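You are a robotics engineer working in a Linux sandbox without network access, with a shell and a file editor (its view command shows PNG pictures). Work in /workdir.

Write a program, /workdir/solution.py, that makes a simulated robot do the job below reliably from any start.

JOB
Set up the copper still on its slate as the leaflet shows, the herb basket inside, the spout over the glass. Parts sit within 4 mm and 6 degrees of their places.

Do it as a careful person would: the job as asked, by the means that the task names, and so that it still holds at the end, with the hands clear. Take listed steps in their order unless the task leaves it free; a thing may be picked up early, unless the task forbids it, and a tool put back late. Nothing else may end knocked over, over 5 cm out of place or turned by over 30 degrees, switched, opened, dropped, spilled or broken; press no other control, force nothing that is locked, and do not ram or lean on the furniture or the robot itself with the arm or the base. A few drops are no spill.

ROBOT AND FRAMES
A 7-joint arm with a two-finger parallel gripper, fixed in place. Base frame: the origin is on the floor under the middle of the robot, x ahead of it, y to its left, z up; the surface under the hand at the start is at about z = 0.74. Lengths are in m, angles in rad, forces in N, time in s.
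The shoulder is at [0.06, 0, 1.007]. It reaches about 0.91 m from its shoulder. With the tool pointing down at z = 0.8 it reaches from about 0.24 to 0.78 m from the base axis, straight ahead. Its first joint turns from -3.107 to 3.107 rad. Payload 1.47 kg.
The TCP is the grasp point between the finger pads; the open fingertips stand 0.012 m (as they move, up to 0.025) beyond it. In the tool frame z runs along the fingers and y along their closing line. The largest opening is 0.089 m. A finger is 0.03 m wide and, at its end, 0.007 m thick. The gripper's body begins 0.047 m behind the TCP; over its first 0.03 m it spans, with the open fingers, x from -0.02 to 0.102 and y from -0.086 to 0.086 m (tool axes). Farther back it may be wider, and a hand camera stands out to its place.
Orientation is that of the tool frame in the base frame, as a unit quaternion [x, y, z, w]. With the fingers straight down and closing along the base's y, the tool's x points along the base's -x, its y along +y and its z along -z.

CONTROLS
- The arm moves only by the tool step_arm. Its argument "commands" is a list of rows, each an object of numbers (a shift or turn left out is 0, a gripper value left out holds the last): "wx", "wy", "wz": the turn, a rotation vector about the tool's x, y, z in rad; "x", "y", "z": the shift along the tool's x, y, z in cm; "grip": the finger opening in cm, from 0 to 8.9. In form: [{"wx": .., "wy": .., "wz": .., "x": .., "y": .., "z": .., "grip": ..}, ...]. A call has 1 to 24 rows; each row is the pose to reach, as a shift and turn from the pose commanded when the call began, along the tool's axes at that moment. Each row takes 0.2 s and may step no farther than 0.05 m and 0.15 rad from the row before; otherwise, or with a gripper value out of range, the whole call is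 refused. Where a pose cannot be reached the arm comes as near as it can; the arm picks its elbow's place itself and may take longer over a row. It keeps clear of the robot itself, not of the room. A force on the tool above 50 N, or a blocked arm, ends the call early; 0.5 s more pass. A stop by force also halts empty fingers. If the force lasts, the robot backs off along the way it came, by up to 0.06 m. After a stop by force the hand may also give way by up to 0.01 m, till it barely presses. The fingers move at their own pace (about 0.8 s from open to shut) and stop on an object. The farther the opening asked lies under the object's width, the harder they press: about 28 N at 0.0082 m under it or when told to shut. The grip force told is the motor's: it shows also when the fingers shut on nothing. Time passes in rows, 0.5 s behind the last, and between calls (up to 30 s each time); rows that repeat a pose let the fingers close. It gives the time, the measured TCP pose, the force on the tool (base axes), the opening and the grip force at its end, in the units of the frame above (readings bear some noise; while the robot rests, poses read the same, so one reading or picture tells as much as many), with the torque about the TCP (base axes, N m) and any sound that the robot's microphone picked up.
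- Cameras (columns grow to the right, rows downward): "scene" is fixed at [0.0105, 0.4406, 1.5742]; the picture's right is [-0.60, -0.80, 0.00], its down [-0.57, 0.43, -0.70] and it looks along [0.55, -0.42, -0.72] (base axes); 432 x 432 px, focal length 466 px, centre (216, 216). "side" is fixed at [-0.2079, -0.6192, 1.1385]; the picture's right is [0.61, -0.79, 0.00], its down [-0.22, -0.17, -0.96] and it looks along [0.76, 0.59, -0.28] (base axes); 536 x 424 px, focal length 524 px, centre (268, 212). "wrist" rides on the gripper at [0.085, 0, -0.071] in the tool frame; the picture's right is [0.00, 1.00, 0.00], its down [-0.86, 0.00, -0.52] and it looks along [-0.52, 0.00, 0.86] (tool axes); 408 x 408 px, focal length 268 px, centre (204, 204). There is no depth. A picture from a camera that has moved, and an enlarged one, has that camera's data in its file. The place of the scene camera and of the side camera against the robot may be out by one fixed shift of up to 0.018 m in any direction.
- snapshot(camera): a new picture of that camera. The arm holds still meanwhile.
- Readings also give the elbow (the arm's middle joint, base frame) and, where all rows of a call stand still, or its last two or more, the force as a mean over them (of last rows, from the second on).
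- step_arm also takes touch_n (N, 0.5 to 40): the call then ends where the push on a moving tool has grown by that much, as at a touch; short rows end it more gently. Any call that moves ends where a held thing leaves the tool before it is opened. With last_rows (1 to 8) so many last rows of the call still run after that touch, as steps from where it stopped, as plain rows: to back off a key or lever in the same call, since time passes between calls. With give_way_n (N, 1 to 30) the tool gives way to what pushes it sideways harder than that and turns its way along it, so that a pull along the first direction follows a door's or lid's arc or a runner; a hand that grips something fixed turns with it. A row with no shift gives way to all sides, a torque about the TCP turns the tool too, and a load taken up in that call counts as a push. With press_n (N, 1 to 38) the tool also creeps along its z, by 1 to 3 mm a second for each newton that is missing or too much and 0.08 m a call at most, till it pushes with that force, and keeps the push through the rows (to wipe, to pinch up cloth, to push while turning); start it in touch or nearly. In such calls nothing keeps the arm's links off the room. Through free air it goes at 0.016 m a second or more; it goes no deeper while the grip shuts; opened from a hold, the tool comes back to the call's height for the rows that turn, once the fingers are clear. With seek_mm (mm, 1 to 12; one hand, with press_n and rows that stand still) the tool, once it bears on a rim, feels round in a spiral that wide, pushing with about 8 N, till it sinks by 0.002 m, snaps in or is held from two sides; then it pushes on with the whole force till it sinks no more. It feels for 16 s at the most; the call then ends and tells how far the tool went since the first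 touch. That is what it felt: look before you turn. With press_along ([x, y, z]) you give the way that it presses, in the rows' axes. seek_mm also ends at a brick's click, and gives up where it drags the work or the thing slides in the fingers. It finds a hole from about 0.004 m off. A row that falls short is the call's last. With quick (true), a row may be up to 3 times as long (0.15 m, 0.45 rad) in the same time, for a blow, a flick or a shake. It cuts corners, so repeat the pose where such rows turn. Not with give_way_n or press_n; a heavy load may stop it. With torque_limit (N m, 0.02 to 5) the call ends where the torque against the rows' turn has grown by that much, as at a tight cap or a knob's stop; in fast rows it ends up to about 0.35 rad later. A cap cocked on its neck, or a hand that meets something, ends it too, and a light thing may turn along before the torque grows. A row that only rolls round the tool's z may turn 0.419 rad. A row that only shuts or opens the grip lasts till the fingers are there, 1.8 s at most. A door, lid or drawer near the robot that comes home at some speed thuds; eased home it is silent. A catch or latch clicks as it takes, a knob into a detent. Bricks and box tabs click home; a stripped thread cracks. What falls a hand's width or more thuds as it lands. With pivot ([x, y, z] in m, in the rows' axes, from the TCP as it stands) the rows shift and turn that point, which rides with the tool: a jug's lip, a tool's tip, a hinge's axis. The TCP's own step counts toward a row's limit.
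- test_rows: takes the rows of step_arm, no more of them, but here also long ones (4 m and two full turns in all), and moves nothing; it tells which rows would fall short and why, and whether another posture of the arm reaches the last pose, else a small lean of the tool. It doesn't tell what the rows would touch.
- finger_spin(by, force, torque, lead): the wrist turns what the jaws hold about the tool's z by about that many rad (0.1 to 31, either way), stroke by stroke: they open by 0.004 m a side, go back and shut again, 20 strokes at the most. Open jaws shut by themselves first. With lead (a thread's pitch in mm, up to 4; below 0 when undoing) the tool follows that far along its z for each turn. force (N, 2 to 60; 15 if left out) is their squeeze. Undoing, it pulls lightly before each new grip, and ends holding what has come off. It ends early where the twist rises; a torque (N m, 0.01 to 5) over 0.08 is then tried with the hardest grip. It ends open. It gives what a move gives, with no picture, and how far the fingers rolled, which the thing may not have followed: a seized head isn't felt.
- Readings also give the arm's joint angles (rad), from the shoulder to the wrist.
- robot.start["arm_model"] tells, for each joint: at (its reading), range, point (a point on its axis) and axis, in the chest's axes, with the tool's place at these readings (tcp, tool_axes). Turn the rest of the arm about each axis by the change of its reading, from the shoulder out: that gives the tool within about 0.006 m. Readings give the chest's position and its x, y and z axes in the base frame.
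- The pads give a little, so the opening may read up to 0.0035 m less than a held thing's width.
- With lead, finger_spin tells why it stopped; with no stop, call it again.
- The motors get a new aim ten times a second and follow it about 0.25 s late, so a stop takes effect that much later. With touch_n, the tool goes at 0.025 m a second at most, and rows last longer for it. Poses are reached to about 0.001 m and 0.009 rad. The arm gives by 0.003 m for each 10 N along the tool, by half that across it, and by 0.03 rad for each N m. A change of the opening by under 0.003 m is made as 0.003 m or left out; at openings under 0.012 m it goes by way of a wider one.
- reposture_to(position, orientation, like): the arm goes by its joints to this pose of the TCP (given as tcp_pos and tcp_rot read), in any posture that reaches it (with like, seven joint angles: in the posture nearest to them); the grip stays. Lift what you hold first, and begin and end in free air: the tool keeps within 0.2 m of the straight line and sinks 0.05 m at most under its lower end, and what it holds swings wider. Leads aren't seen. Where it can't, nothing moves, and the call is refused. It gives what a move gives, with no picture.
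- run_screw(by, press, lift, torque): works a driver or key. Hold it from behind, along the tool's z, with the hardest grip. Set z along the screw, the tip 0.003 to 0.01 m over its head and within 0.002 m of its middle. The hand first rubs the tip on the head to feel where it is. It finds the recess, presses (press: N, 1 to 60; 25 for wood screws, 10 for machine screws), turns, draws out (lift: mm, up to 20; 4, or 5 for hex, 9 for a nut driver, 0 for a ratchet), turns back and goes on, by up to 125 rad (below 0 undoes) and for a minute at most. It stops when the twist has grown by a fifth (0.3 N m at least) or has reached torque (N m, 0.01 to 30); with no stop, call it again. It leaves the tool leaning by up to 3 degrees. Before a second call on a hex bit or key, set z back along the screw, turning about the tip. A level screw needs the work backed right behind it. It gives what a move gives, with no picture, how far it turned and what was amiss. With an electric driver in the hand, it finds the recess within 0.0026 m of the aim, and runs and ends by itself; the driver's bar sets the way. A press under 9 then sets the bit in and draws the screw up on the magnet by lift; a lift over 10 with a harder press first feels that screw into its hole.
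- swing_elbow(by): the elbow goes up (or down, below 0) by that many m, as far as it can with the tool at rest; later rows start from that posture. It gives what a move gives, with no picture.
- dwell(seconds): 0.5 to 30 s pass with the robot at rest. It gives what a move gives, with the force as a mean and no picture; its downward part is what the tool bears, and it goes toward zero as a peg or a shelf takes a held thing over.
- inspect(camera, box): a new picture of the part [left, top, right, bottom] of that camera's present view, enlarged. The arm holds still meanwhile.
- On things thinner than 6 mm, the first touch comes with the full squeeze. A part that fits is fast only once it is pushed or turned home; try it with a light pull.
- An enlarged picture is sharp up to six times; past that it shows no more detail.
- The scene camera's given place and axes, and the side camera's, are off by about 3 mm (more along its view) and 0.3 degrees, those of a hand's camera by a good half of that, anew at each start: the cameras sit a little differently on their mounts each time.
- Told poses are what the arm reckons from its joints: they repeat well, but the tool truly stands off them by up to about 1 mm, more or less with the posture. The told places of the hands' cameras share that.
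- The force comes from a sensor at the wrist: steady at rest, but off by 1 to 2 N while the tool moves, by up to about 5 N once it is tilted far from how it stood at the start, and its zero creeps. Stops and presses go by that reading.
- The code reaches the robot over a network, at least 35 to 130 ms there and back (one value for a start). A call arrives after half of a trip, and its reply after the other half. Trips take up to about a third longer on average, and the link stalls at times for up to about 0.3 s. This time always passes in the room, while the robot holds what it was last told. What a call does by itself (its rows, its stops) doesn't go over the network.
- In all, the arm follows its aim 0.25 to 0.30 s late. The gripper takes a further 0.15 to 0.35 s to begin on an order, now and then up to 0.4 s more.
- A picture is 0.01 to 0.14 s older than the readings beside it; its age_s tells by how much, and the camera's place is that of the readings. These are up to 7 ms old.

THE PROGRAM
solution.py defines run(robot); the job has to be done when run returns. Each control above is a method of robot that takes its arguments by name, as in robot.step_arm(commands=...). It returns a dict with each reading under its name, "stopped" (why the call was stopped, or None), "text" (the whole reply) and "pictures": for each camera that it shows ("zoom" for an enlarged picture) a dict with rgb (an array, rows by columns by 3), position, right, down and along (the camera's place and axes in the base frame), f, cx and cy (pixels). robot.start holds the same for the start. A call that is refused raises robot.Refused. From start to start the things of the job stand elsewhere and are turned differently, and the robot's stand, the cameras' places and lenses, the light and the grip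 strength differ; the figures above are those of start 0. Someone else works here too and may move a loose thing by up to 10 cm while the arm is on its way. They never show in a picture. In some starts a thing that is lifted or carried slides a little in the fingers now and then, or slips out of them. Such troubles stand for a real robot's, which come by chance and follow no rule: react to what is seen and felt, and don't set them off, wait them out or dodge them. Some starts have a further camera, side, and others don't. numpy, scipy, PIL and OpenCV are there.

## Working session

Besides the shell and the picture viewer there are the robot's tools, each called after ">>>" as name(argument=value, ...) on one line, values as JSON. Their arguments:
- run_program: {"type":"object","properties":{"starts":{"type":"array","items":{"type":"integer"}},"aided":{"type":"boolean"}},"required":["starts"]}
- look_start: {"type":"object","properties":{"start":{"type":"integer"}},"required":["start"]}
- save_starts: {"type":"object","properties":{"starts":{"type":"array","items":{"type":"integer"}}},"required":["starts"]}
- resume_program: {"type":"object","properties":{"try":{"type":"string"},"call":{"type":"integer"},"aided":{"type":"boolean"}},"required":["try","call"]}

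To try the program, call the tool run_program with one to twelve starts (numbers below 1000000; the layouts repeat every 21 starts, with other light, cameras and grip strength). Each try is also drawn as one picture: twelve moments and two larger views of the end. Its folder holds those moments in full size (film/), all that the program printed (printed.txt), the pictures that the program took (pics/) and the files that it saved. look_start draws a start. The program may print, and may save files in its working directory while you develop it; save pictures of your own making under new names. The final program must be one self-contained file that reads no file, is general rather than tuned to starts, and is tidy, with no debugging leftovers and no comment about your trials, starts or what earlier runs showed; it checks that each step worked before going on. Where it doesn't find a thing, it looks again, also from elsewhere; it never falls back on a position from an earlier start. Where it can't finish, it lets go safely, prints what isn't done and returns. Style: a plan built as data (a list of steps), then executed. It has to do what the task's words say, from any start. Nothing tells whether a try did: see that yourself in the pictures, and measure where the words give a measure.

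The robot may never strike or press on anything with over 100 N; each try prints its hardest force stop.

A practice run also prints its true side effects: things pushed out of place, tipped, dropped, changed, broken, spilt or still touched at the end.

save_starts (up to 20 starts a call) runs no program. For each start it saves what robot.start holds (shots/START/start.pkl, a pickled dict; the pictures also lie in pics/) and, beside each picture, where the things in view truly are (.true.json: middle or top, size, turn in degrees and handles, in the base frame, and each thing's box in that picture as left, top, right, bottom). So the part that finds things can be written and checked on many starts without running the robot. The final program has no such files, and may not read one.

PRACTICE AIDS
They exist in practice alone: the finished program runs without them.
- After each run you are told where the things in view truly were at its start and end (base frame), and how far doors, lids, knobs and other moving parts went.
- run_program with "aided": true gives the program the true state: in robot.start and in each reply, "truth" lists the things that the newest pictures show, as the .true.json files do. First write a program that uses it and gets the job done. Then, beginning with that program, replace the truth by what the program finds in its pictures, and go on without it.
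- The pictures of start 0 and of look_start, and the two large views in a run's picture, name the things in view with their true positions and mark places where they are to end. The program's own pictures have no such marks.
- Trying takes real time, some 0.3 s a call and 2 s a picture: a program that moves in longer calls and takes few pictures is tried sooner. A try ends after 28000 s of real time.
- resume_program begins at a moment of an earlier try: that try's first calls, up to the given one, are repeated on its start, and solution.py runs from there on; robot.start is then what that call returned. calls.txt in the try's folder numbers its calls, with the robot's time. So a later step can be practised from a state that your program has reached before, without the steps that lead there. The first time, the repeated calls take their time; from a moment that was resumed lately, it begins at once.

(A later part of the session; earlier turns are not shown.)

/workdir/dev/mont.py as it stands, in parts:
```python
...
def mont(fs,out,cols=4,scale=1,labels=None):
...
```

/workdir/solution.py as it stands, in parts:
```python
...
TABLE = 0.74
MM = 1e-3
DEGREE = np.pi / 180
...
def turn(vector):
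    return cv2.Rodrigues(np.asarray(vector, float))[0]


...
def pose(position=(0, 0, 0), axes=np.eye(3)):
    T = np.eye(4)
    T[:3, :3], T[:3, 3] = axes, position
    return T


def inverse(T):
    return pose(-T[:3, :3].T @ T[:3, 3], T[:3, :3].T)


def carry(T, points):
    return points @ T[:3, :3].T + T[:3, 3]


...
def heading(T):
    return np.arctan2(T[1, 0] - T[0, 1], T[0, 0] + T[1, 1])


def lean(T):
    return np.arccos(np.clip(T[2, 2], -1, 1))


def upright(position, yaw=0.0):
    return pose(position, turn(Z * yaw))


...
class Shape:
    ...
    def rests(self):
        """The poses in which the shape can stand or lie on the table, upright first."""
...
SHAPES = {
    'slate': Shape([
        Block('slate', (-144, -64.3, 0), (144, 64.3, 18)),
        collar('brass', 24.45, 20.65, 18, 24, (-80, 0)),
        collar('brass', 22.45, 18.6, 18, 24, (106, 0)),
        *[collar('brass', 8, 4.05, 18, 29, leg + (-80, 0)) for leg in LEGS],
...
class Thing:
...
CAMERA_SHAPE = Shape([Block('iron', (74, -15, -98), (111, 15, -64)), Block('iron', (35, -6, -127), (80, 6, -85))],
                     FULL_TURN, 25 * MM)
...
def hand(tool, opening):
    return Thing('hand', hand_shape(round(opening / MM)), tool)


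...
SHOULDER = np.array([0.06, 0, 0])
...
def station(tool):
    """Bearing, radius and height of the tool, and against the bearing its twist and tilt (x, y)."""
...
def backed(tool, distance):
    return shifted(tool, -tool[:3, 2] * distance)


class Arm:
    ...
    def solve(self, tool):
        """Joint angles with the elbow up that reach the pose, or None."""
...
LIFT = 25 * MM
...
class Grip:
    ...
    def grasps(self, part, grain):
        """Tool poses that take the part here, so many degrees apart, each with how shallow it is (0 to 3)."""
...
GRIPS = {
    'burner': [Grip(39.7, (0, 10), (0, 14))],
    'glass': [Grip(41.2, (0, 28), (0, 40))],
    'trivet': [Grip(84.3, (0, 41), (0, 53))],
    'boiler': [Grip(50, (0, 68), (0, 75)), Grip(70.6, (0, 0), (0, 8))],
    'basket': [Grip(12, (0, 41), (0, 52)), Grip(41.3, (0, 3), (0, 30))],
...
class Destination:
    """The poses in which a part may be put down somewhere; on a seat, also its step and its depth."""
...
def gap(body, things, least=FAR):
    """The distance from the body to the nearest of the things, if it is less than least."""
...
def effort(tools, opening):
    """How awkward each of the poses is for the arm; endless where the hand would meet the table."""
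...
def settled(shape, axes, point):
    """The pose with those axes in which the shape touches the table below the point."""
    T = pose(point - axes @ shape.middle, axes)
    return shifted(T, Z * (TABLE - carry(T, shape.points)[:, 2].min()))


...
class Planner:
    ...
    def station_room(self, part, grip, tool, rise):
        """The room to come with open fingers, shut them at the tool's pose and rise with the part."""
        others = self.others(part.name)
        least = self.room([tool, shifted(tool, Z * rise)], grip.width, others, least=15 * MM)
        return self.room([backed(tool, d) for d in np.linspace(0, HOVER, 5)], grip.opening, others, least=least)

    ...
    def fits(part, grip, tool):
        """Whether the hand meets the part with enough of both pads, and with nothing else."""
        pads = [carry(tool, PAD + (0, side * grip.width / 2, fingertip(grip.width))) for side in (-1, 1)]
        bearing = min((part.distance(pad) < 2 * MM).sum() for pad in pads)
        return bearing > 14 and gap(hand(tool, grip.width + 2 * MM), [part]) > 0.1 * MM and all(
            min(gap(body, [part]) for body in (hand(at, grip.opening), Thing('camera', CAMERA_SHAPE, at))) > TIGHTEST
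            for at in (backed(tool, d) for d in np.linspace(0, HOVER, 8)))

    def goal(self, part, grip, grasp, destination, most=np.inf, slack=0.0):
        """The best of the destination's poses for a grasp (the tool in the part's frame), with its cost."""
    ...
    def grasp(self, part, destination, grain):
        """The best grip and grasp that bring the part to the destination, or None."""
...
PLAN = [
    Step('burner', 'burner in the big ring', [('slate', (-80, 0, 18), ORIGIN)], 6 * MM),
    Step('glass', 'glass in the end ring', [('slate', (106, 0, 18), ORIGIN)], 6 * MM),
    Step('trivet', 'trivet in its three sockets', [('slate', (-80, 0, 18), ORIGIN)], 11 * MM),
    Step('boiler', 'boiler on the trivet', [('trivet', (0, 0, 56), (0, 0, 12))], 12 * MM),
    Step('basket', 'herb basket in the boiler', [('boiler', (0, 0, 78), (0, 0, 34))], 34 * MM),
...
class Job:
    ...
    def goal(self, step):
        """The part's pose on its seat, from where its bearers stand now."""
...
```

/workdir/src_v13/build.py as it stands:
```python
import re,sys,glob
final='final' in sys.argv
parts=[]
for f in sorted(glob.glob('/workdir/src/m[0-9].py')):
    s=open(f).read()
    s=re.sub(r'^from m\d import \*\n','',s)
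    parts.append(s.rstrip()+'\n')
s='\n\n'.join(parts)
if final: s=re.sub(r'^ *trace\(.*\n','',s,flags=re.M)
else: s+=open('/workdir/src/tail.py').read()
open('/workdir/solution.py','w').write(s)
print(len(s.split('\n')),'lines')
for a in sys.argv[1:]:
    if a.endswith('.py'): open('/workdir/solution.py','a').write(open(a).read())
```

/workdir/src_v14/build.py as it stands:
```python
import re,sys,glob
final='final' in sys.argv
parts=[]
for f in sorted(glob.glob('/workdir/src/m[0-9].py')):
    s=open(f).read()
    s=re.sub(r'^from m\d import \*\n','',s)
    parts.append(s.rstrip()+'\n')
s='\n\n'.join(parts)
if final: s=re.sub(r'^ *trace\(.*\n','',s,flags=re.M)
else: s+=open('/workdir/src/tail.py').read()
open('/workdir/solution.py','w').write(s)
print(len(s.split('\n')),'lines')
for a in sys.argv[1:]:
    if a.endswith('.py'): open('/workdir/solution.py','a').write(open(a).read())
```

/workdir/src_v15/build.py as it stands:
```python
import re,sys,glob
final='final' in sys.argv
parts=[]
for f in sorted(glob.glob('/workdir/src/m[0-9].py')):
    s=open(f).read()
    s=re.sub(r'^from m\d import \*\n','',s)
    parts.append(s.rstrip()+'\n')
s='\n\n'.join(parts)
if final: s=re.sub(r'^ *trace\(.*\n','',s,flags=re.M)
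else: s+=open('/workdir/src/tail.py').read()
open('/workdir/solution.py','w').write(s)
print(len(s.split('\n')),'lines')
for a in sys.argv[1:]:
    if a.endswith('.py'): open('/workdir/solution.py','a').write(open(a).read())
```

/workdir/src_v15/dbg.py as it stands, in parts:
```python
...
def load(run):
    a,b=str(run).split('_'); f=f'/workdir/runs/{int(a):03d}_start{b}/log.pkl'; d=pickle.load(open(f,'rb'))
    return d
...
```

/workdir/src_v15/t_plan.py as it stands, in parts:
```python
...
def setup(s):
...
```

View /workdir/pics/m.png

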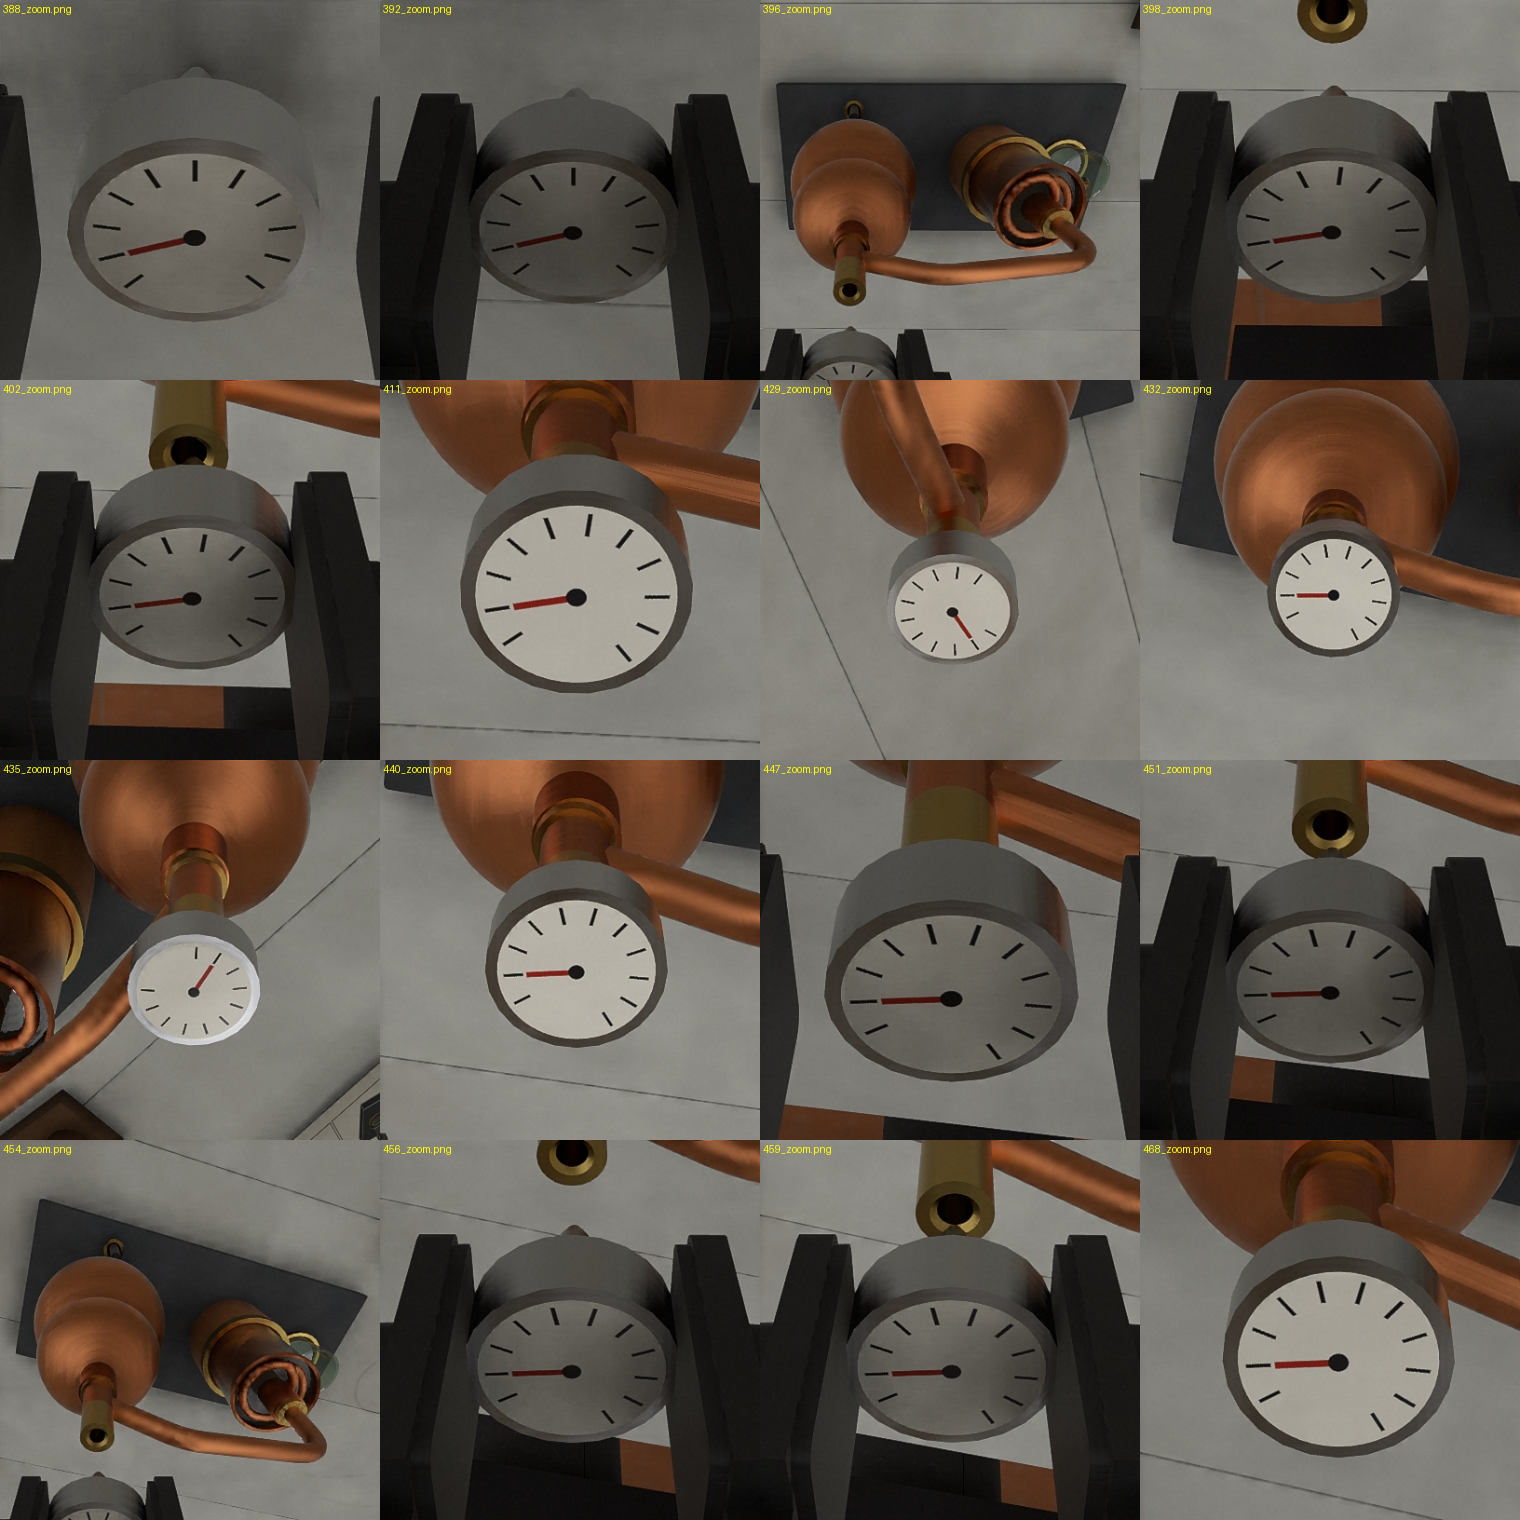

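>>> run_program(starts=[68,69,70,71,72,73,74,75,76,77])

```text
start 68: the program ran to its end; ended at 537 s after 332 calls; force stops 0; side effects: none; picture: runs/025_start68/film.png
truly, at the start (base frame, m): spirit burner middle [0.446, 0.296, 0.759], turned 65.0 degrees; collecting glass middle [0.763, -0.208, 0.762], turned -150.0 degrees; iron trivet middle [0.437, 0.449, 0.768], turned 79.0 degrees; copper boiler middle [0.682, 0.301, 0.779], turned 98.0 degrees; herb basket middle [0.653, 0.455, 0.767], turned 110.0 degrees; onion dome middle [0.567, -0.389, 0.776], turned 54.0 degrees; cooling pot middle [0.415, -0.127, 0.787], turned -162.0 degrees; swan neck pipe middle [0.669, -0.11, 0.803], turned -89.0 degrees; thermometer middle [0.539, -0.297, 0.756], turned 179.0 degrees
truly, at the end (base frame, m): spirit burner middle [0.55, 0.18, 0.777], turned 35.0 degrees; collecting glass middle [0.549, -0.006, 0.78], turned 164.0 degrees; iron trivet middle [0.549, 0.183, 0.786], turned 30.0 degrees; copper boiler middle [0.55, 0.181, 0.841], turned 82.0 degrees; herb basket middle [0.549, 0.181, 0.873], turned 95.0 degrees; onion dome middle [0.55, 0.18, 0.904], turned 114.0 degrees; cooling pot middle [0.55, 0.043, 0.855], turned -90.0 degrees; swan neck pipe middle [0.55, 0.121, 0.936], turned -90.0 degrees; thermometer middle [0.549, 0.181, 0.98], turned -92.0 degrees; slate still base middle [0.55, 0.1, 0.778], turned -90.0 degrees

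start 69: the program ran to its end; ended at 526 s after 335 calls; force stops 0; side effects: none; picture: runs/025_start69/film.png
truly, at the start (base frame, m): spirit burner middle [0.436, 0.312, 0.759], turned -24.0 degrees; collecting glass middle [0.532, -0.287, 0.762], turned -169.0 degrees; iron trivet middle [0.597, 0.201, 0.768], turned -138.0 degrees; copper boiler middle [0.399, 0.134, 0.779], turned 180.0 degrees; herb basket middle [0.688, 0.061, 0.767], turned -100.0 degrees; onion dome middle [0.601, -0.524, 0.776], turned 166.0 degrees; cooling pot middle [0.405, -0.438, 0.787], turned -163.0 degrees; swan neck pipe middle [0.69, -0.218, 0.803], turned -91.0 degrees; thermometer middle [0.5, -0.381, 0.756], turned -80.0 degrees
truly, at the end (base frame, m): spirit burner middle [0.55, 0.031, 0.777], turned -69.0 degrees; collecting glass middle [0.549, -0.155, 0.78], turned 161.0 degrees; iron trivet middle [0.549, 0.027, 0.786], turned 150.0 degrees; copper boiler middle [0.55, 0.03, 0.841], turned 165.0 degrees; herb basket middle [0.55, 0.031, 0.873], turned -100.0 degrees; onion dome middle [0.55, 0.03, 0.904], turned -149.0 degrees; cooling pot middle [0.55, -0.108, 0.855], turned -89.0 degrees; swan neck pipe middle [0.55, -0.029, 0.936], turned -90.0 degrees; thermometer middle [0.55, 0.031, 0.98], turned -91.0 degrees; slate still base middle [0.55, -0.05, 0.778], turned -90.0 degrees

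start 70: the program ran to its end; ended at 497 s after 332 calls; force stops 0; side effects: none; picture: runs/025_start70/film.png
truly, at the start (base frame, m): spirit burner middle [0.742, 0.202, 0.759], turned -155.0 degrees; collecting glass middle [0.728, 0.053, 0.762], turned -62.0 degrees; iron trivet middle [0.467, 0.332, 0.768], turned -178.0 degrees; copper boiler middle [0.692, 0.344, 0.779], turned 157.0 degrees; herb basket middle [0.574, 0.399, 0.767], turned 34.0 degrees; onion dome middle [0.64, -0.39, 0.776], turned 117.0 degrees; cooling pot middle [0.405, -0.212, 0.787], turned 81.0 degrees; swan neck pipe middle [0.694, -0.194, 0.803], turned -71.0 degrees; thermometer middle [0.48, -0.113, 0.756], turned 19.0 degrees; slate still base middle [0.6, 0.05, 0.778], turned -90.0 degrees
truly, at the end (base frame, m): spirit burner middle [0.6, 0.13, 0.777], turned -170.0 degrees; collecting glass middle [0.599, -0.056, 0.78], turned -123.0 degrees; iron trivet middle [0.598, 0.127, 0.786], turned 150.0 degrees; copper boiler middle [0.6, 0.13, 0.841], turned 142.0 degrees; herb basket middle [0.6, 0.131, 0.873], turned 4.0 degrees; onion dome middle [0.599, 0.131, 0.904], turned 162.0 degrees; cooling pot middle [0.601, -0.008, 0.855], turned -90.0 degrees; swan neck pipe middle [0.6, 0.071, 0.936], turned -89.0 degrees; thermometer middle [0.599, 0.13, 0.98], turned -90.0 degrees; slate still base middle [0.6, 0.05, 0.778], turned -90.0 degrees

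start 71: the program ran to its end; ended at 535 s after 256 calls; force stops 0; side effects: none; picture: runs/025_start71/film.png
truly, at the start (base frame, m): spirit burner middle [0.642, 0.369, 0.759], turned 155.0 degrees; collecting glass middle [0.676, -0.008, 0.762], turned 26.0 degrees; iron trivet middle [0.501, 0.416, 0.768], turned 140.0 degrees; copper boiler middle [0.386, 0.255, 0.779], turned 68.0 degrees; herb basket middle [0.658, 0.275, 0.767], turned 4.0 degrees; onion dome middle [0.671, -0.403, 0.776], turned 87.0 degrees; cooling pot middle [0.474, -0.186, 0.787], turned -119.0 degrees; swan neck pipe middle [0.679, -0.185, 0.803], turned -90.0 degrees; thermometer middle [0.621, -0.29, 0.756], turned 115.0 degrees
truly, at the end (base frame, m): spirit burner middle [0.55, 0.13, 0.777], turned 139.0 degrees; collecting glass middle [0.55, -0.055, 0.78], turned -33.0 degrees; iron trivet middle [0.549, 0.127, 0.786], turned 150.0 degrees; copper boiler middle [0.551, 0.13, 0.841], turned 38.0 degrees; herb basket middle [0.877, 0.288, 0.767], turned 2.0 degrees; onion dome middle [0.671, -0.403, 0.776], turned 87.0 degrees; cooling pot middle [0.474, -0.186, 0.787], turned -119.0 degrees; swan neck pipe middle [0.679, -0.185, 0.803], turned -90.0 degrees; thermometer middle [0.621, -0.29, 0.756], turned 115.0 degrees; slate still base middle [0.55, 0.05, 0.778], turned -90.0 degrees
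Setback with the basket: stopped in row 9: the held thing left the tool.
Setback with the basket: there is no way to take the basket.
Setback with the basket: there is no way to take the basket.
Setback with the basket: there is no way to take the basket.
Stopped: there is no way to take the basket.
Not done: herb basket in the boiler.
Not done: dome on the boiler.
Not done: cooling pot in its stand, spout over the glass.
Not done: pipe in dome and pot.
Not done: thermometer in the pipe.

start 72: the program ran to its end; ended at 506 s after 331 calls; force stops 0; side effects: none; picture: runs/025_start72/film.png
truly, at the start (base frame, m): spirit burner middle [0.36, 0.359, 0.759], turned -156.0 degrees; collecting glass middle [0.672, -0.042, 0.762], turned -107.0 degrees; iron trivet middle [0.533, 0.345, 0.768], turned 176.0 degrees; copper boiler middle [0.684, 0.399, 0.779], turned -29.0 degrees; herb basket middle [0.328, 0.195, 0.767], turned -144.0 degrees; onion dome middle [0.502, -0.408, 0.776], turned -71.0 degrees; cooling pot middle [0.427, -0.29, 0.787], turned -69.0 degrees; swan neck pipe middle [0.674, -0.191, 0.803], turned -96.0 degrees; thermometer middle [0.583, -0.349, 0.756], turned 21.0 degrees; slate still base middle [0.55, 0.0, 0.778], turned -90.0 degrees; pipe holder middle [0.671, -0.215, 0.774], turned -96.0 degrees
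truly, at the end (base frame, m): spirit burner middle [0.55, 0.081, 0.777], turned 174.0 degrees; collecting glass middle [0.551, -0.105, 0.78], turned -152.0 degrees; iron trivet middle [0.548, 0.077, 0.786], turned 150.0 degrees; copper boiler middle [0.55, 0.081, 0.841], turned -44.0 degrees; herb basket middle [0.55, 0.081, 0.873], turned -160.0 degrees; onion dome middle [0.549, 0.08, 0.904], turned -11.0 degrees; cooling pot middle [0.55, -0.058, 0.855], turned -90.0 degrees; swan neck pipe middle [0.55, 0.021, 0.936], turned -90.0 degrees; thermometer middle [0.551, 0.081, 0.98], turned -90.0 degrees; slate still base middle [0.55, 0.0, 0.778], turned -90.0 degrees

start 73: the program ran to its end; ended at 596 s after 371 calls; force stops 0; side effects: none; picture: runs/025_start73/film.png
truly, at the start (base frame, m): spirit burner middle [0.417, -0.091, 0.759], turned -171.0 degrees; collecting glass middle [0.327, -0.296, 0.762], turned -29.0 degrees; iron trivet middle [0.483, 0.259, 0.768], turned -12.0 degrees; copper boiler middle [0.502, 0.071, 0.779], turned 19.0 degrees; herb basket middle [0.706, 0.301, 0.767], turned -98.0 degrees; onion dome middle [0.509, -0.456, 0.776], turned 105.0 degrees; cooling pot middle [0.517, -0.602, 0.787], turned -174.0 degrees; swan neck pipe middle [0.631, -0.467, 0.803], turned -73.0 degrees; thermometer middle [0.651, -0.385, 0.756], turned -140.0 degrees; slate still base middle [0.55, -0.15, 0.778], turned -90.0 degrees
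truly, at the end (base frame, m): spirit burner middle [0.55, -0.07, 0.777], turned 179.0 degrees; collecting glass middle [0.55, -0.256, 0.78], turned -49.0 degrees; iron trivet middle [0.553, -0.07, 0.786], turned -90.0 degrees; copper boiler middle [0.549, -0.07, 0.841], turned -11.0 degrees; herb basket middle [0.549, -0.07, 0.873], turned -143.0 degrees; onion dome middle [0.55, -0.07, 0.904], turned 135.0 degrees; cooling pot middle [0.551, -0.209, 0.855], turned -87.0 degrees; swan neck pipe middle [0.55, -0.131, 0.936], turned -90.0 degrees; thermometer middle [0.55, -0.071, 0.98], turned -91.0 degrees; slate still base middle [0.55, -0.15, 0.778], turned -90.0 degrees
Setback with the burner: the burner is not between the fingers.

start 74: the program ran to its end; ended at 505 s after 335 calls; force stops 0; side effects: none; picture: runs/025_start74/film.png
truly, at the start (base frame, m): spirit burner middle [0.646, 0.246, 0.759], turned 160.0 degrees; collecting glass middle [0.391, 0.022, 0.762], turned -159.0 degrees; iron trivet middle [0.336, 0.418, 0.768], turned 142.0 degrees; copper boiler middle [0.541, 0.275, 0.779], turned -15.0 degrees; herb basket middle [0.65, 0.388, 0.767], turned 102.0 degrees; onion dome middle [0.36, -0.203, 0.776], turned 167.0 degrees; cooling pot middle [0.573, -0.183, 0.787], turned 162.0 degrees; swan neck pipe middle [0.695, -0.233, 0.803], turned -90.0 degrees; thermometer middle [0.478, -0.304, 0.756], turned -52.0 degrees; slate still base middle [0.55, 0.05, 0.778], turned -90.0 degrees
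truly, at the end (base frame, m): spirit burner middle [0.55, 0.13, 0.777], turned 144.0 degrees; collecting glass middle [0.55, -0.057, 0.78], turned 141.0 degrees; iron trivet middle [0.548, 0.127, 0.786], turned 150.0 degrees; copper boiler middle [0.55, 0.131, 0.841], turned -30.0 degrees; herb basket middle [0.55, 0.13, 0.873], turned 87.0 degrees; onion dome middle [0.549, 0.13, 0.904], turned -149.0 degrees; cooling pot middle [0.551, -0.008, 0.855], turned -90.0 degrees; swan neck pipe middle [0.55, 0.07, 0.936], turned -90.0 degrees; thermometer middle [0.55, 0.131, 0.98], turned -91.0 degrees; slate still base middle [0.55, 0.05, 0.778], turned -90.0 degrees

start 75: the program ran to its end; ended at 529 s after 338 calls; force stops 0; side effects: none; picture: runs/025_start75/film.png
truly, at the start (base frame, m): spirit burner middle [0.715, 0.094, 0.759], turned 58.0 degrees; collecting glass middle [0.569, -0.391, 0.762], turned 127.0 degrees; iron trivet middle [0.453, 0.495, 0.768], turned -171.0 degrees; copper boiler middle [0.539, 0.314, 0.779], turned -115.0 degrees; herb basket middle [0.666, 0.305, 0.767], turned 69.0 degrees; onion dome middle [0.698, -0.341, 0.776], turned -90.0 degrees; cooling pot middle [0.552, -0.25, 0.787], turned 96.0 degrees; swan neck pipe middle [0.704, -0.114, 0.803], turned -88.0 degrees; thermometer middle [0.568, -0.136, 0.756], turned -178.0 degrees; slate still base middle [0.55, 0.05, 0.778], turned -90.0 degrees; pipe holder middle [0.705, -0.139, 0.774], turned -88.0 degrees; copper still leaflet middle [0.858, -0.009, 0.873], turned -89.0 degrees
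truly, at the end (base frame, m): spirit burner middle [0.55, 0.13, 0.777], turned 27.0 degrees; collecting glass middle [0.55, -0.056, 0.78], turned 112.0 degrees; iron trivet middle [0.549, 0.127, 0.786], turned 150.0 degrees; copper boiler middle [0.55, 0.13, 0.841], turned -131.0 degrees; herb basket middle [0.55, 0.131, 0.873], turned 55.0 degrees; onion dome middle [0.549, 0.13, 0.904], turned -45.0 degrees; cooling pot middle [0.55, -0.008, 0.855], turned -89.0 degrees; swan neck pipe middle [0.55, 0.07, 0.936], turned -90.0 degrees; thermometer middle [0.549, 0.13, 0.98], turned -91.0 degrees; slate still base middle [0.55, 0.05, 0.778], turned -90.0 degrees

start 76: the program ran to its end; ended at 868 s after 529 calls; force stops 0; side effects: none; picture: runs/025_start76/film.png
truly, at the start (base frame, m): spirit burner middle [0.695, 0.164, 0.759], turned -45.0 degrees; collecting glass middle [0.706, -0.005, 0.762], turned -132.0 degrees; iron trivet middle [0.454, 0.284, 0.768], turned -112.0 degrees; copper boiler middle [0.646, 0.292, 0.779], turned -81.0 degrees; herb basket middle [0.623, 0.42, 0.767], turned 97.0 degrees; onion dome middle [0.463, -0.232, 0.776], turned 15.0 degrees; cooling pot middle [0.388, -0.037, 0.787], turned -132.0 degrees; swan neck pipe middle [0.578, -0.244, 0.803], turned -72.0 degrees; thermometer middle [0.718, -0.179, 0.756], turned -81.0 degrees; slate still base middle [0.55, 0.05, 0.778], turned -90.0 degrees; pipe holder middle [0.586, -0.267, 0.774], turned -72.0 degrees
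truly, at the end (base frame, m): spirit burner middle [0.55, 0.13, 0.777], turned -46.0 degrees; collecting glass middle [0.55, -0.055, 0.78], turned 169.0 degrees; iron trivet middle [0.554, 0.131, 0.786], turned -90.0 degrees; copper boiler middle [0.55, 0.131, 0.841], turned -87.0 degrees; herb basket middle [0.55, 0.13, 0.873], turned 82.0 degrees; onion dome middle [0.55, 0.13, 0.904], turned 58.0 degrees; cooling pot middle [0.551, -0.008, 0.855], turned -90.0 degrees; swan neck pipe middle [0.55, 0.07, 0.936], turned -89.0 degrees; thermometer middle [0.55, 0.13, 0.98], turned -91.0 degrees; slate still base middle [0.55, 0.05, 0.778], turned -90.0 degrees
Setback with the burner: stopped in row 4: the held thing left the tool.
Setback with the glass: the glass is not between the fingers.
Setback with the boiler: stopped in row 5: the held thing left the tool.
Setback with the dome: stopped in row 7: the held thing left the tool.
Setback with the pipe: stopped in row 6: the held thing left the tool.

start 77: the program ran to its end; ended at 596 s after 370 calls; force stops 0; side effects: none; picture: runs/025_start77/film.png
truly, at the start (base frame, m): spirit burner middle [0.466, 0.25, 0.759], turned 39.0 degrees; collecting glass middle [0.777, -0.464, 0.762], turned 6.0 degrees; iron trivet middle [0.58, 0.346, 0.768], turned -95.0 degrees; copper boiler middle [0.612, 0.184, 0.779], turned -87.0 degrees; herb basket middle [0.781, 0.228, 0.767], turned -44.0 degrees; onion dome middle [0.462, -0.437, 0.776], turned -168.0 degrees; cooling pot middle [0.399, -0.24, 0.787], turned -61.0 degrees; swan neck pipe middle [0.657, -0.345, 0.803], turned -89.0 degrees; thermometer middle [0.583, -0.473, 0.756], turned 15.0 degrees
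truly, at the end (base frame, m): spirit burner middle [0.55, 0.03, 0.777], turned 9.0 degrees; collecting glass middle [0.549, -0.157, 0.78], turned -46.0 degrees; iron trivet middle [0.554, 0.03, 0.786], turned -90.0 degrees; copper boiler middle [0.55, 0.029, 0.841], turned -102.0 degrees; herb basket middle [0.55, 0.029, 0.873], turned -59.0 degrees; onion dome middle [0.551, 0.029, 0.904], turned -122.0 degrees; cooling pot middle [0.551, -0.108, 0.855], turned -89.0 degrees; swan neck pipe middle [0.551, -0.03, 0.936], turned -90.0 degrees; thermometer middle [0.551, 0.03, 0.98], turned -90.0 degrees; slate still base middle [0.55, -0.05, 0.778], turned -90.0 degrees
Setback with the glass: the glass is not between the fingers.
```

View /workdir/runs/025_start71/film.png

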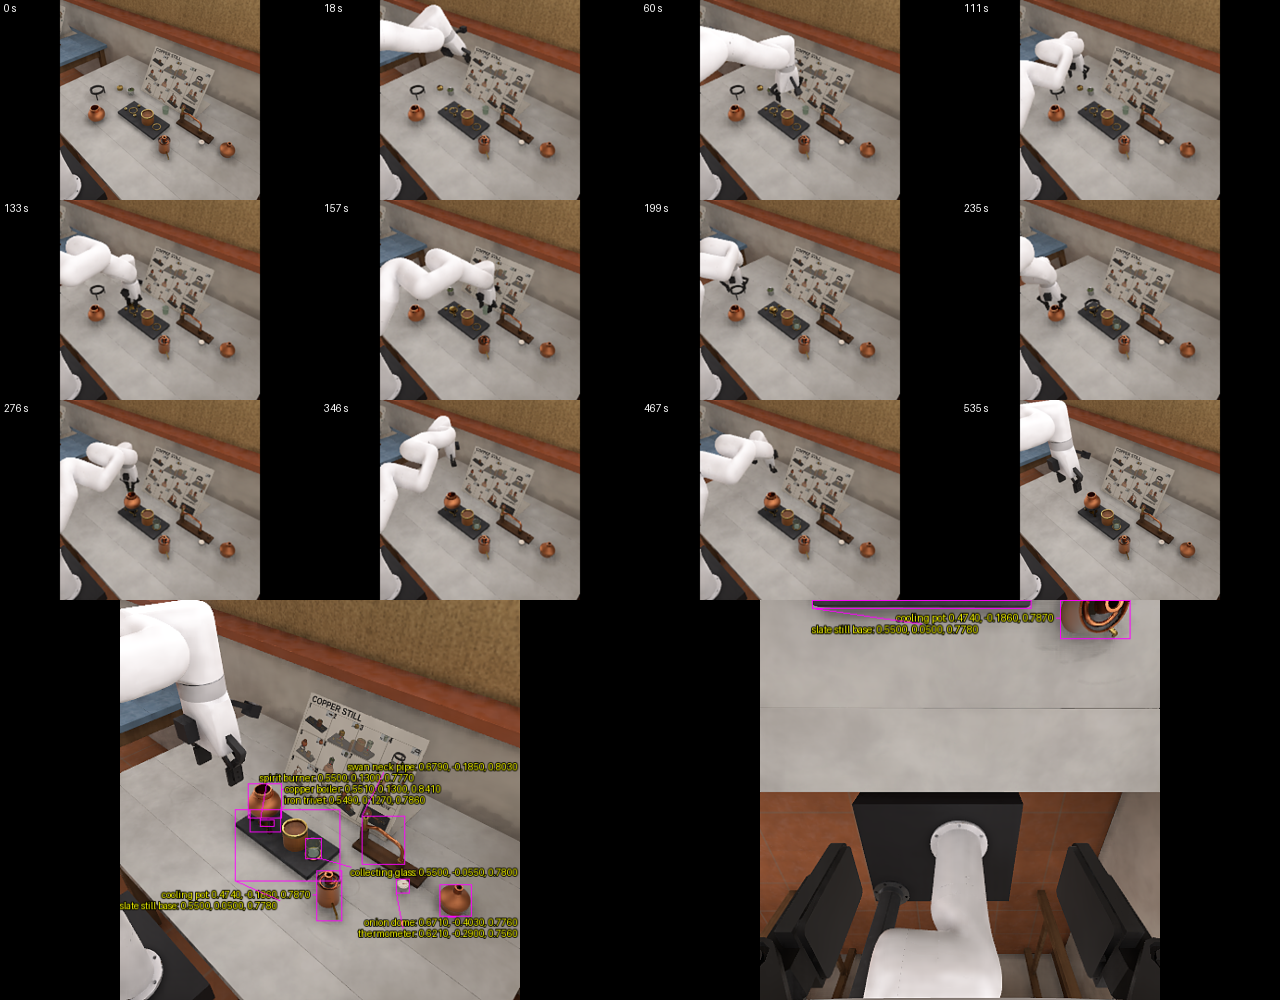

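```bash
cd /workdir/runs/025_start71; ls film; sed -n 165,205p calls.txt | tr '\n' ';' | cut -c1-1200; ls pics | grep png | sed -n 40,70p | tr '\n' ' '; cat /workdir/src/t_plan.py
```

```text
00_0s.png
01_18s.png
02_60s.png
03_111s.png
04_133s.png
05_157s.png
06_199s.png
07_235s.png
08_276s.png
09_346s.png
10_467s.png
11_535s.png
165 259.4 s step_arm;166 260.5 s step_arm;167 262.5 s step_arm;168 263.6 s dwell;169 263.6 s inspect;170 266.8 s step_arm;171 268.2 s step_arm;172 269.2 s dwell;173 269.3 s inspect;174 270.1 s step_arm;175 273.1 s step_arm;176 273.8 s step_arm;177 274.6 s step_arm;178 275.4 s step_arm;179 276.4 s dwell;180 276.5 s inspect;181 277.9 s step_arm;182 279.3 s step_arm;183 280.4 s dwell;184 280.4 s inspect;185 283.3 s step_arm;186 284.4 s dwell;187 287.6 s step_arm;188 289.4 s step_arm;189 290.4 s dwell;190 290.5 s snapshot;191 292.9 s step_arm;192 294.0 s dwell;193 294.0 s snapshot;194 297.4 s step_arm;195 298.5 s dwell;196 298.5 s snapshot;197 301.8 s step_arm;198 302.8 s dwell;199 302.8 s snapshot;200 311.7 s step_arm;201 313.5 s step_arm;202 314.5 s dwell;203 314.8 s inspect;204 345.8 s dwell;205 351.2 s step_arm;
172_zoom.png 176_zoom.png 179_zoom.png 182_zoom.png 185_zoom.png 194_zoom.png 198_zoom.png 206_zoom.png 210_zoom.png 216_wrist.png 220_wrist.png 223_wrist.png 226_wrist.png 231_zoom.png 237_wrist.png 240_wrist.png 243_wrist.png 247_wrist.png 250_zoom.png 256_wrist.png 259_wrist.png 262_wrist.png 265_wrist.png 269_zoom.png 275_wrist.png 278_wrist.png 281_wrist.png 284_wrist.png 288_zoom.png import sys,pickle,time,glob,json; sys.path.insert(0,'/workdir')
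import solution as S; from solution import *
class R: pass
def setup(s):
    r=R(); r.start=pickle.load(open(f'../shots/{s}/start.pkl','rb')); job=Job(r)
    seen={}
    for f in glob.glob(f'../shots/{s}/pics/*.true.json'):
        for t in json.load(open(f))['things']: seen[t['name']]=t
    job.things.update({k:Thing(k,SHAPES[k],S._true_pose(k,seen[v])) for k,v in S._NAMES.items() if v in seen})
    if 'slate' not in job.things: return None
    job.things.setdefault('holder',Thing('holder',SHAPES['holder'],shifted(job.things['pipe'].pose,-Z*.016)))
    job.things.setdefault('leaflet',Thing('leaflet',SHAPES['leaflet'],upright((job.things['slate'].pose[0,3]+.295,job.things['slate'].pose[1,3],TABLE),-np.pi/2)))
    return job
D=[DEGREE,1,1,DEGREE,DEGREE,DEGREE]
def show(job,step):
    t=time.time(); p=job.things[step.part]
    try: grip,grasp=job.choose(step)
    except Mishap as e: print('%-12s %3.0f NONE'%(step.part,lean(p.pose)/DEGREE),p.middle,'%.1fs'%(time.time()-t)); return None
    job.grip=grip; job.load=p.moved(inverse(p.pose@grasp)); dest,goal=next((d,g) for d in job.destinations(step) for g in [job.planner.goal(job.load,grip,grasp,d,slack=MM)[0]] if g is not None); job.load=None
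    print('%-12s %3.0f->%3.0f w%2.0f %s'%(step.part,lean(p.pose)/DEGREE,lean(goal)/DEGREE,grip.width/MM,'seat' if dest.step is step else 'hold' if dest.step else 'park'),station(p.pose@grasp)/D,station(goal@grasp)/D,'%.1f %.1f  %.1fs'%(job.planner.station_room(p,grip,p.pose@grasp,LIFT)/MM,job.planner.station_room(p,grip,goal@grasp,LIFT)/MM,time.time()-t),flush=True)
    return goal
if __name__=='__main__':
  for s in map(int,sys.argv[1:]):
    job=setup(s)
    if not job: continue
    print('start',s)
    for step in PLAN: show(job,step); job.things[step.part].pose=job.goal(step)
```

```bash
cd /workdir/runs/025_start71/pics; python - <<'E'
import glob,sys,cv2
sys.path.insert(0,'/workdir/dev'); from mont import mont
fs=['206_zoom.png','210_zoom.png','216_wrist.png','220_wrist.png','226_wrist.png','231_zoom.png']
mont([cv2.resize(cv2.imread(f)[...,::-1],(420,420)) for f in fs],'/workdir/pics/m.png',3,1,fs)
E
cd /workdir/src; python build.py; cat > t_reach.py <<'E'
from t_plan import *
S.trace=lambda *a:None
job=setup(8)
for k in list(job.things):
    if k not in ('slate',): job.things.pop(k)
for step in PLAN:
    name=step.part
    if name in('pipe','thermometer','trivet'): continue
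    sh=SHAPES[name]; out=[]
    for rest in sh.rests()[:2]:
      for r in np.arange(.89,.79,-.01):
        job.things[name]=p=Thing(name,sh,settled(sh,turn(Z*(.5-np.pi/2))@rest[:3,:3],SHOULDER+r*np.array([np.cos(.5),np.sin(.5),0])))
        dest=Destination(np.array([settled(sh,turn(Z*y)@p.pose[:3,:3],np.array([.5,.3,0])) for y in np.arange(0,6.2,.35)]))
        c=job.planner.grasp(p,dest,5)
        if c: out.append((round(lean(rest)/DEGREE),round(r,3),GRIPS[name].index(c[0]),(station(p.pose@c[1])/D).round(2))); break
    job.things.pop(name); print(name,out,flush=True)
E
timeout 550 python t_reach.py; cp ../final_v15.py ../solution.py
```

```text
1851 lines
burner [(0, np.float64(0.88), 0, array([ 28.59,   0.87,   0.78,   5.06,   4.85, -54.79])), (136, np.float64(0.87), 0, array([ 29.72,   0.86,   0.79,  58.45,   8.84, -45.09]))]
glass [(0, np.float64(0.89), 0, array([ 28.54,   0.87,   0.78,   5.11,   4.9 , -54.78])), (87, np.float64(0.84), 0, array([ 26.88,   0.83,   0.78, -87.63,  -3.29, -30.14]))]
boiler [(0, np.float64(0.89), 0, array([ 28.6 ,   0.88,   0.84,   5.05,   4.84, -54.79])), (118, np.float64(0.84), 1, array([ 31.56,   0.84,   0.81,  72.87,   3.92, -33.32]))]
basket [(0, np.float64(0.89), 0, array([ 28.58,   0.88,   0.81,   5.07,   5.31, -59.77])), (84, np.float64(0.84), 0, array([ 26.35,   0.83,   0.78, -85.73,  -2.31, -30.12]))]
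dome [(0, np.float64(0.89), 0, array([ 28.65,   0.88,   0.83,  -0.  ,  -0.  , -55.  ])), (125, np.float64(0.86), 1, array([ 30.78,   0.85,   0.8 ,  70.75,  14.38, -40.02]))]
pot [(0, np.float64(0.89), 0, array([ 28.74,   0.87,   0.8 ,  -5.09,  -4.88, -54.78])), (89, np.float64(0.89), 0, array([ 27.56,   0.85,   0.77,  28.15,  18.5 , -46.65]))]
```

View /workdir/pics/m.png

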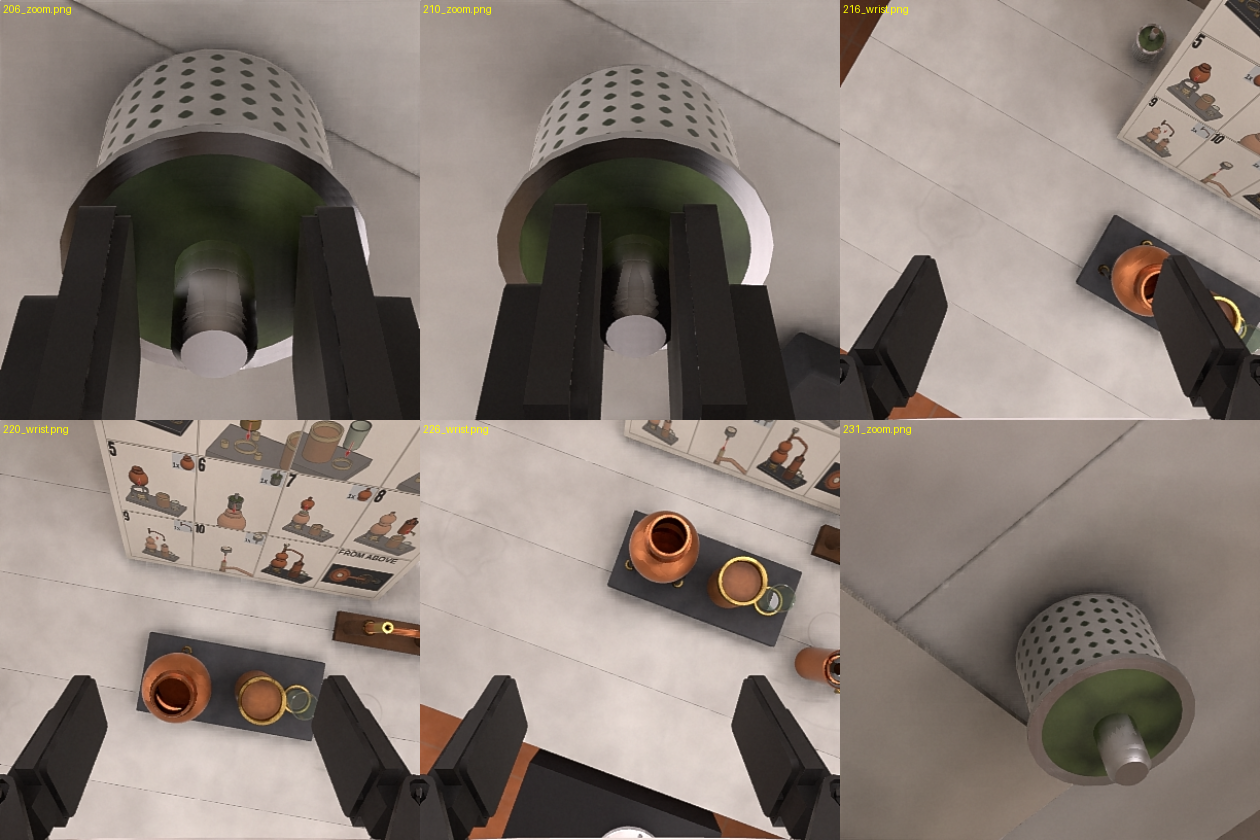

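```bash
cd /workdir/src; python build.py; cat > t_71.py <<'E'
from t_plan import *
S.trace=lambda *a:None
def scene(s,logdir,xy):
    job=setup(s); d=pickle.load(open(logdir+'/log.pkl','rb')); P=d['trace'][-1]['poses']
    job.things['leaflet']=Thing('leaflet',SHAPES['leaflet'],P['leaflet'])
    for step in PLAN[:4]: job.things[step.part].pose=job.goal(step); job.built.append(step.part)
    job.things['basket'].pose=upright((*xy,TABLE))
    return job
if __name__=='__main__':
  for s,f,xy in ((8,'../runs/022_start50',(.877,.288)),(1,'../runs/023_start1',(.87,.375))):
    job=scene(s,f,xy); p=job.things['basket']; L=job.things['leaflet']; pl=job.planner
    print('leaflet',L.pose[:3,3],heading(L.pose)/DEGREE,'basket in leaflet frame',carry(inverse(L.pose),p.middle)/MM,'gap',gap(p,[L])/MM)
    for g in GRIPS['basket']:
        rows=[]
        for tool,sh in g.grasps(p,5):
            if sh in(0,3) and effort(tool[None],g.opening)[0]<np.inf and job.arm.solve(tool) is not None:
                gp=min(gap(b,[L]) for d in (0,.02,.04,.07) for t in [backed(tool,d)] for b in (hand(t,g.opening),Thing('c',CAMERA_SHAPE,t)))
                rows.append((gp,sh,tool))
        rows.sort(key=lambda r:-r[0])
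        print(g.width,len(rows))
        for gp,sh,tool in rows[:5]: print('  %.1f'%(gp/MM),sh,station(tool)/D,pl.fits(p,g,tool),'%.1f'%(pl.station_room(p,g,tool,LIFT)/MM))
E
timeout 550 python t_71.py; cp ../final_v15.py ../solution.py
```

```text
1851 lines
leaflet [0.82 0.05 0.74] -89.54975045529412 basket in leaflet frame [-242.38   57.59   29.46] gap 50.0
0.012 326
  -1.8 3 [ 20.32   0.85   0.78 -35.32 -43.36 -61.2 ] False -1000.0
  -2.2 0 [ 20.1    0.85   0.79 -35.1  -40.25 -57.27] False -1000.0
  -2.6 3 [ 20.32   0.85   0.79 -35.32 -34.69 -48.96] False -1000.0
  -2.9 3 [ 20.03   0.85   0.81 -35.03 -37.31 -53.23] False -1000.0
  -3.1 3 [ 20.32   0.85   0.78 -35.32 -40.47 -57.11] False -1000.0
0.041299999999999996 125
  -5.7 3 [ 19.96   0.85   0.77 -29.96 -34.96 -60.65] False -1000.0
  -5.8 3 [ 19.91   0.85   0.77 -29.91 -32.41 -56.34] False -1000.0
  -6.8 0 [ 19.99   0.85   0.77 -29.99 -29.99 -51.97] False -1000.0
  -7.0 0 [ 19.99   0.85   0.77 -29.99 -32.49 -56.3 ] False -1000.0
  -10.0 0 [ 19.9    0.85   0.77 -24.9  -27.36 -58.96] False -1000.0
leaflet [ 0.86 -0.05  0.74] -88.95755740524456 basket in leaflet frame [-422.46   17.71   29.46] gap 50.0
0.012 32
  50.0 3 [ 25.24   0.87   0.78 -15.24 -17.09 -62.71] False 15.0
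  50.0 3 [ 25.14   0.88   0.81 -15.14 -18.28 -67.57] False 15.0
  50.0 3 [ 25.1    0.87   0.79 -10.1   -9.65 -54.15] False 15.0
  50.0 3 [ 25.     0.88   0.81 -10.   -10.42 -59.09] False 15.0
  50.0 3 [ 25.11   0.87   0.79 -10.11 -10.53 -59.07] False 15.0
0.041299999999999996 0
```

```bash
cd /workdir; cmp solution.py final_v15.py && cmp solution.py runs/025_start77/solution.py && cmp solution.py runs/024_start41/solution.py && echo "same file as in the last 20 tries"; python -c "import ast;ast.parse(open('solution.py').read())"; grep -c -i -E "trace|truth|pickle|open\(" solution.py; cat runs/02[45]_start*/printed.txt | grep -c "left the tool"; grep -l "left the tool" runs/02[45]_start*/printed.txt | wc -l
```

```text
same file as in the last 20 tries
0
17
8
```

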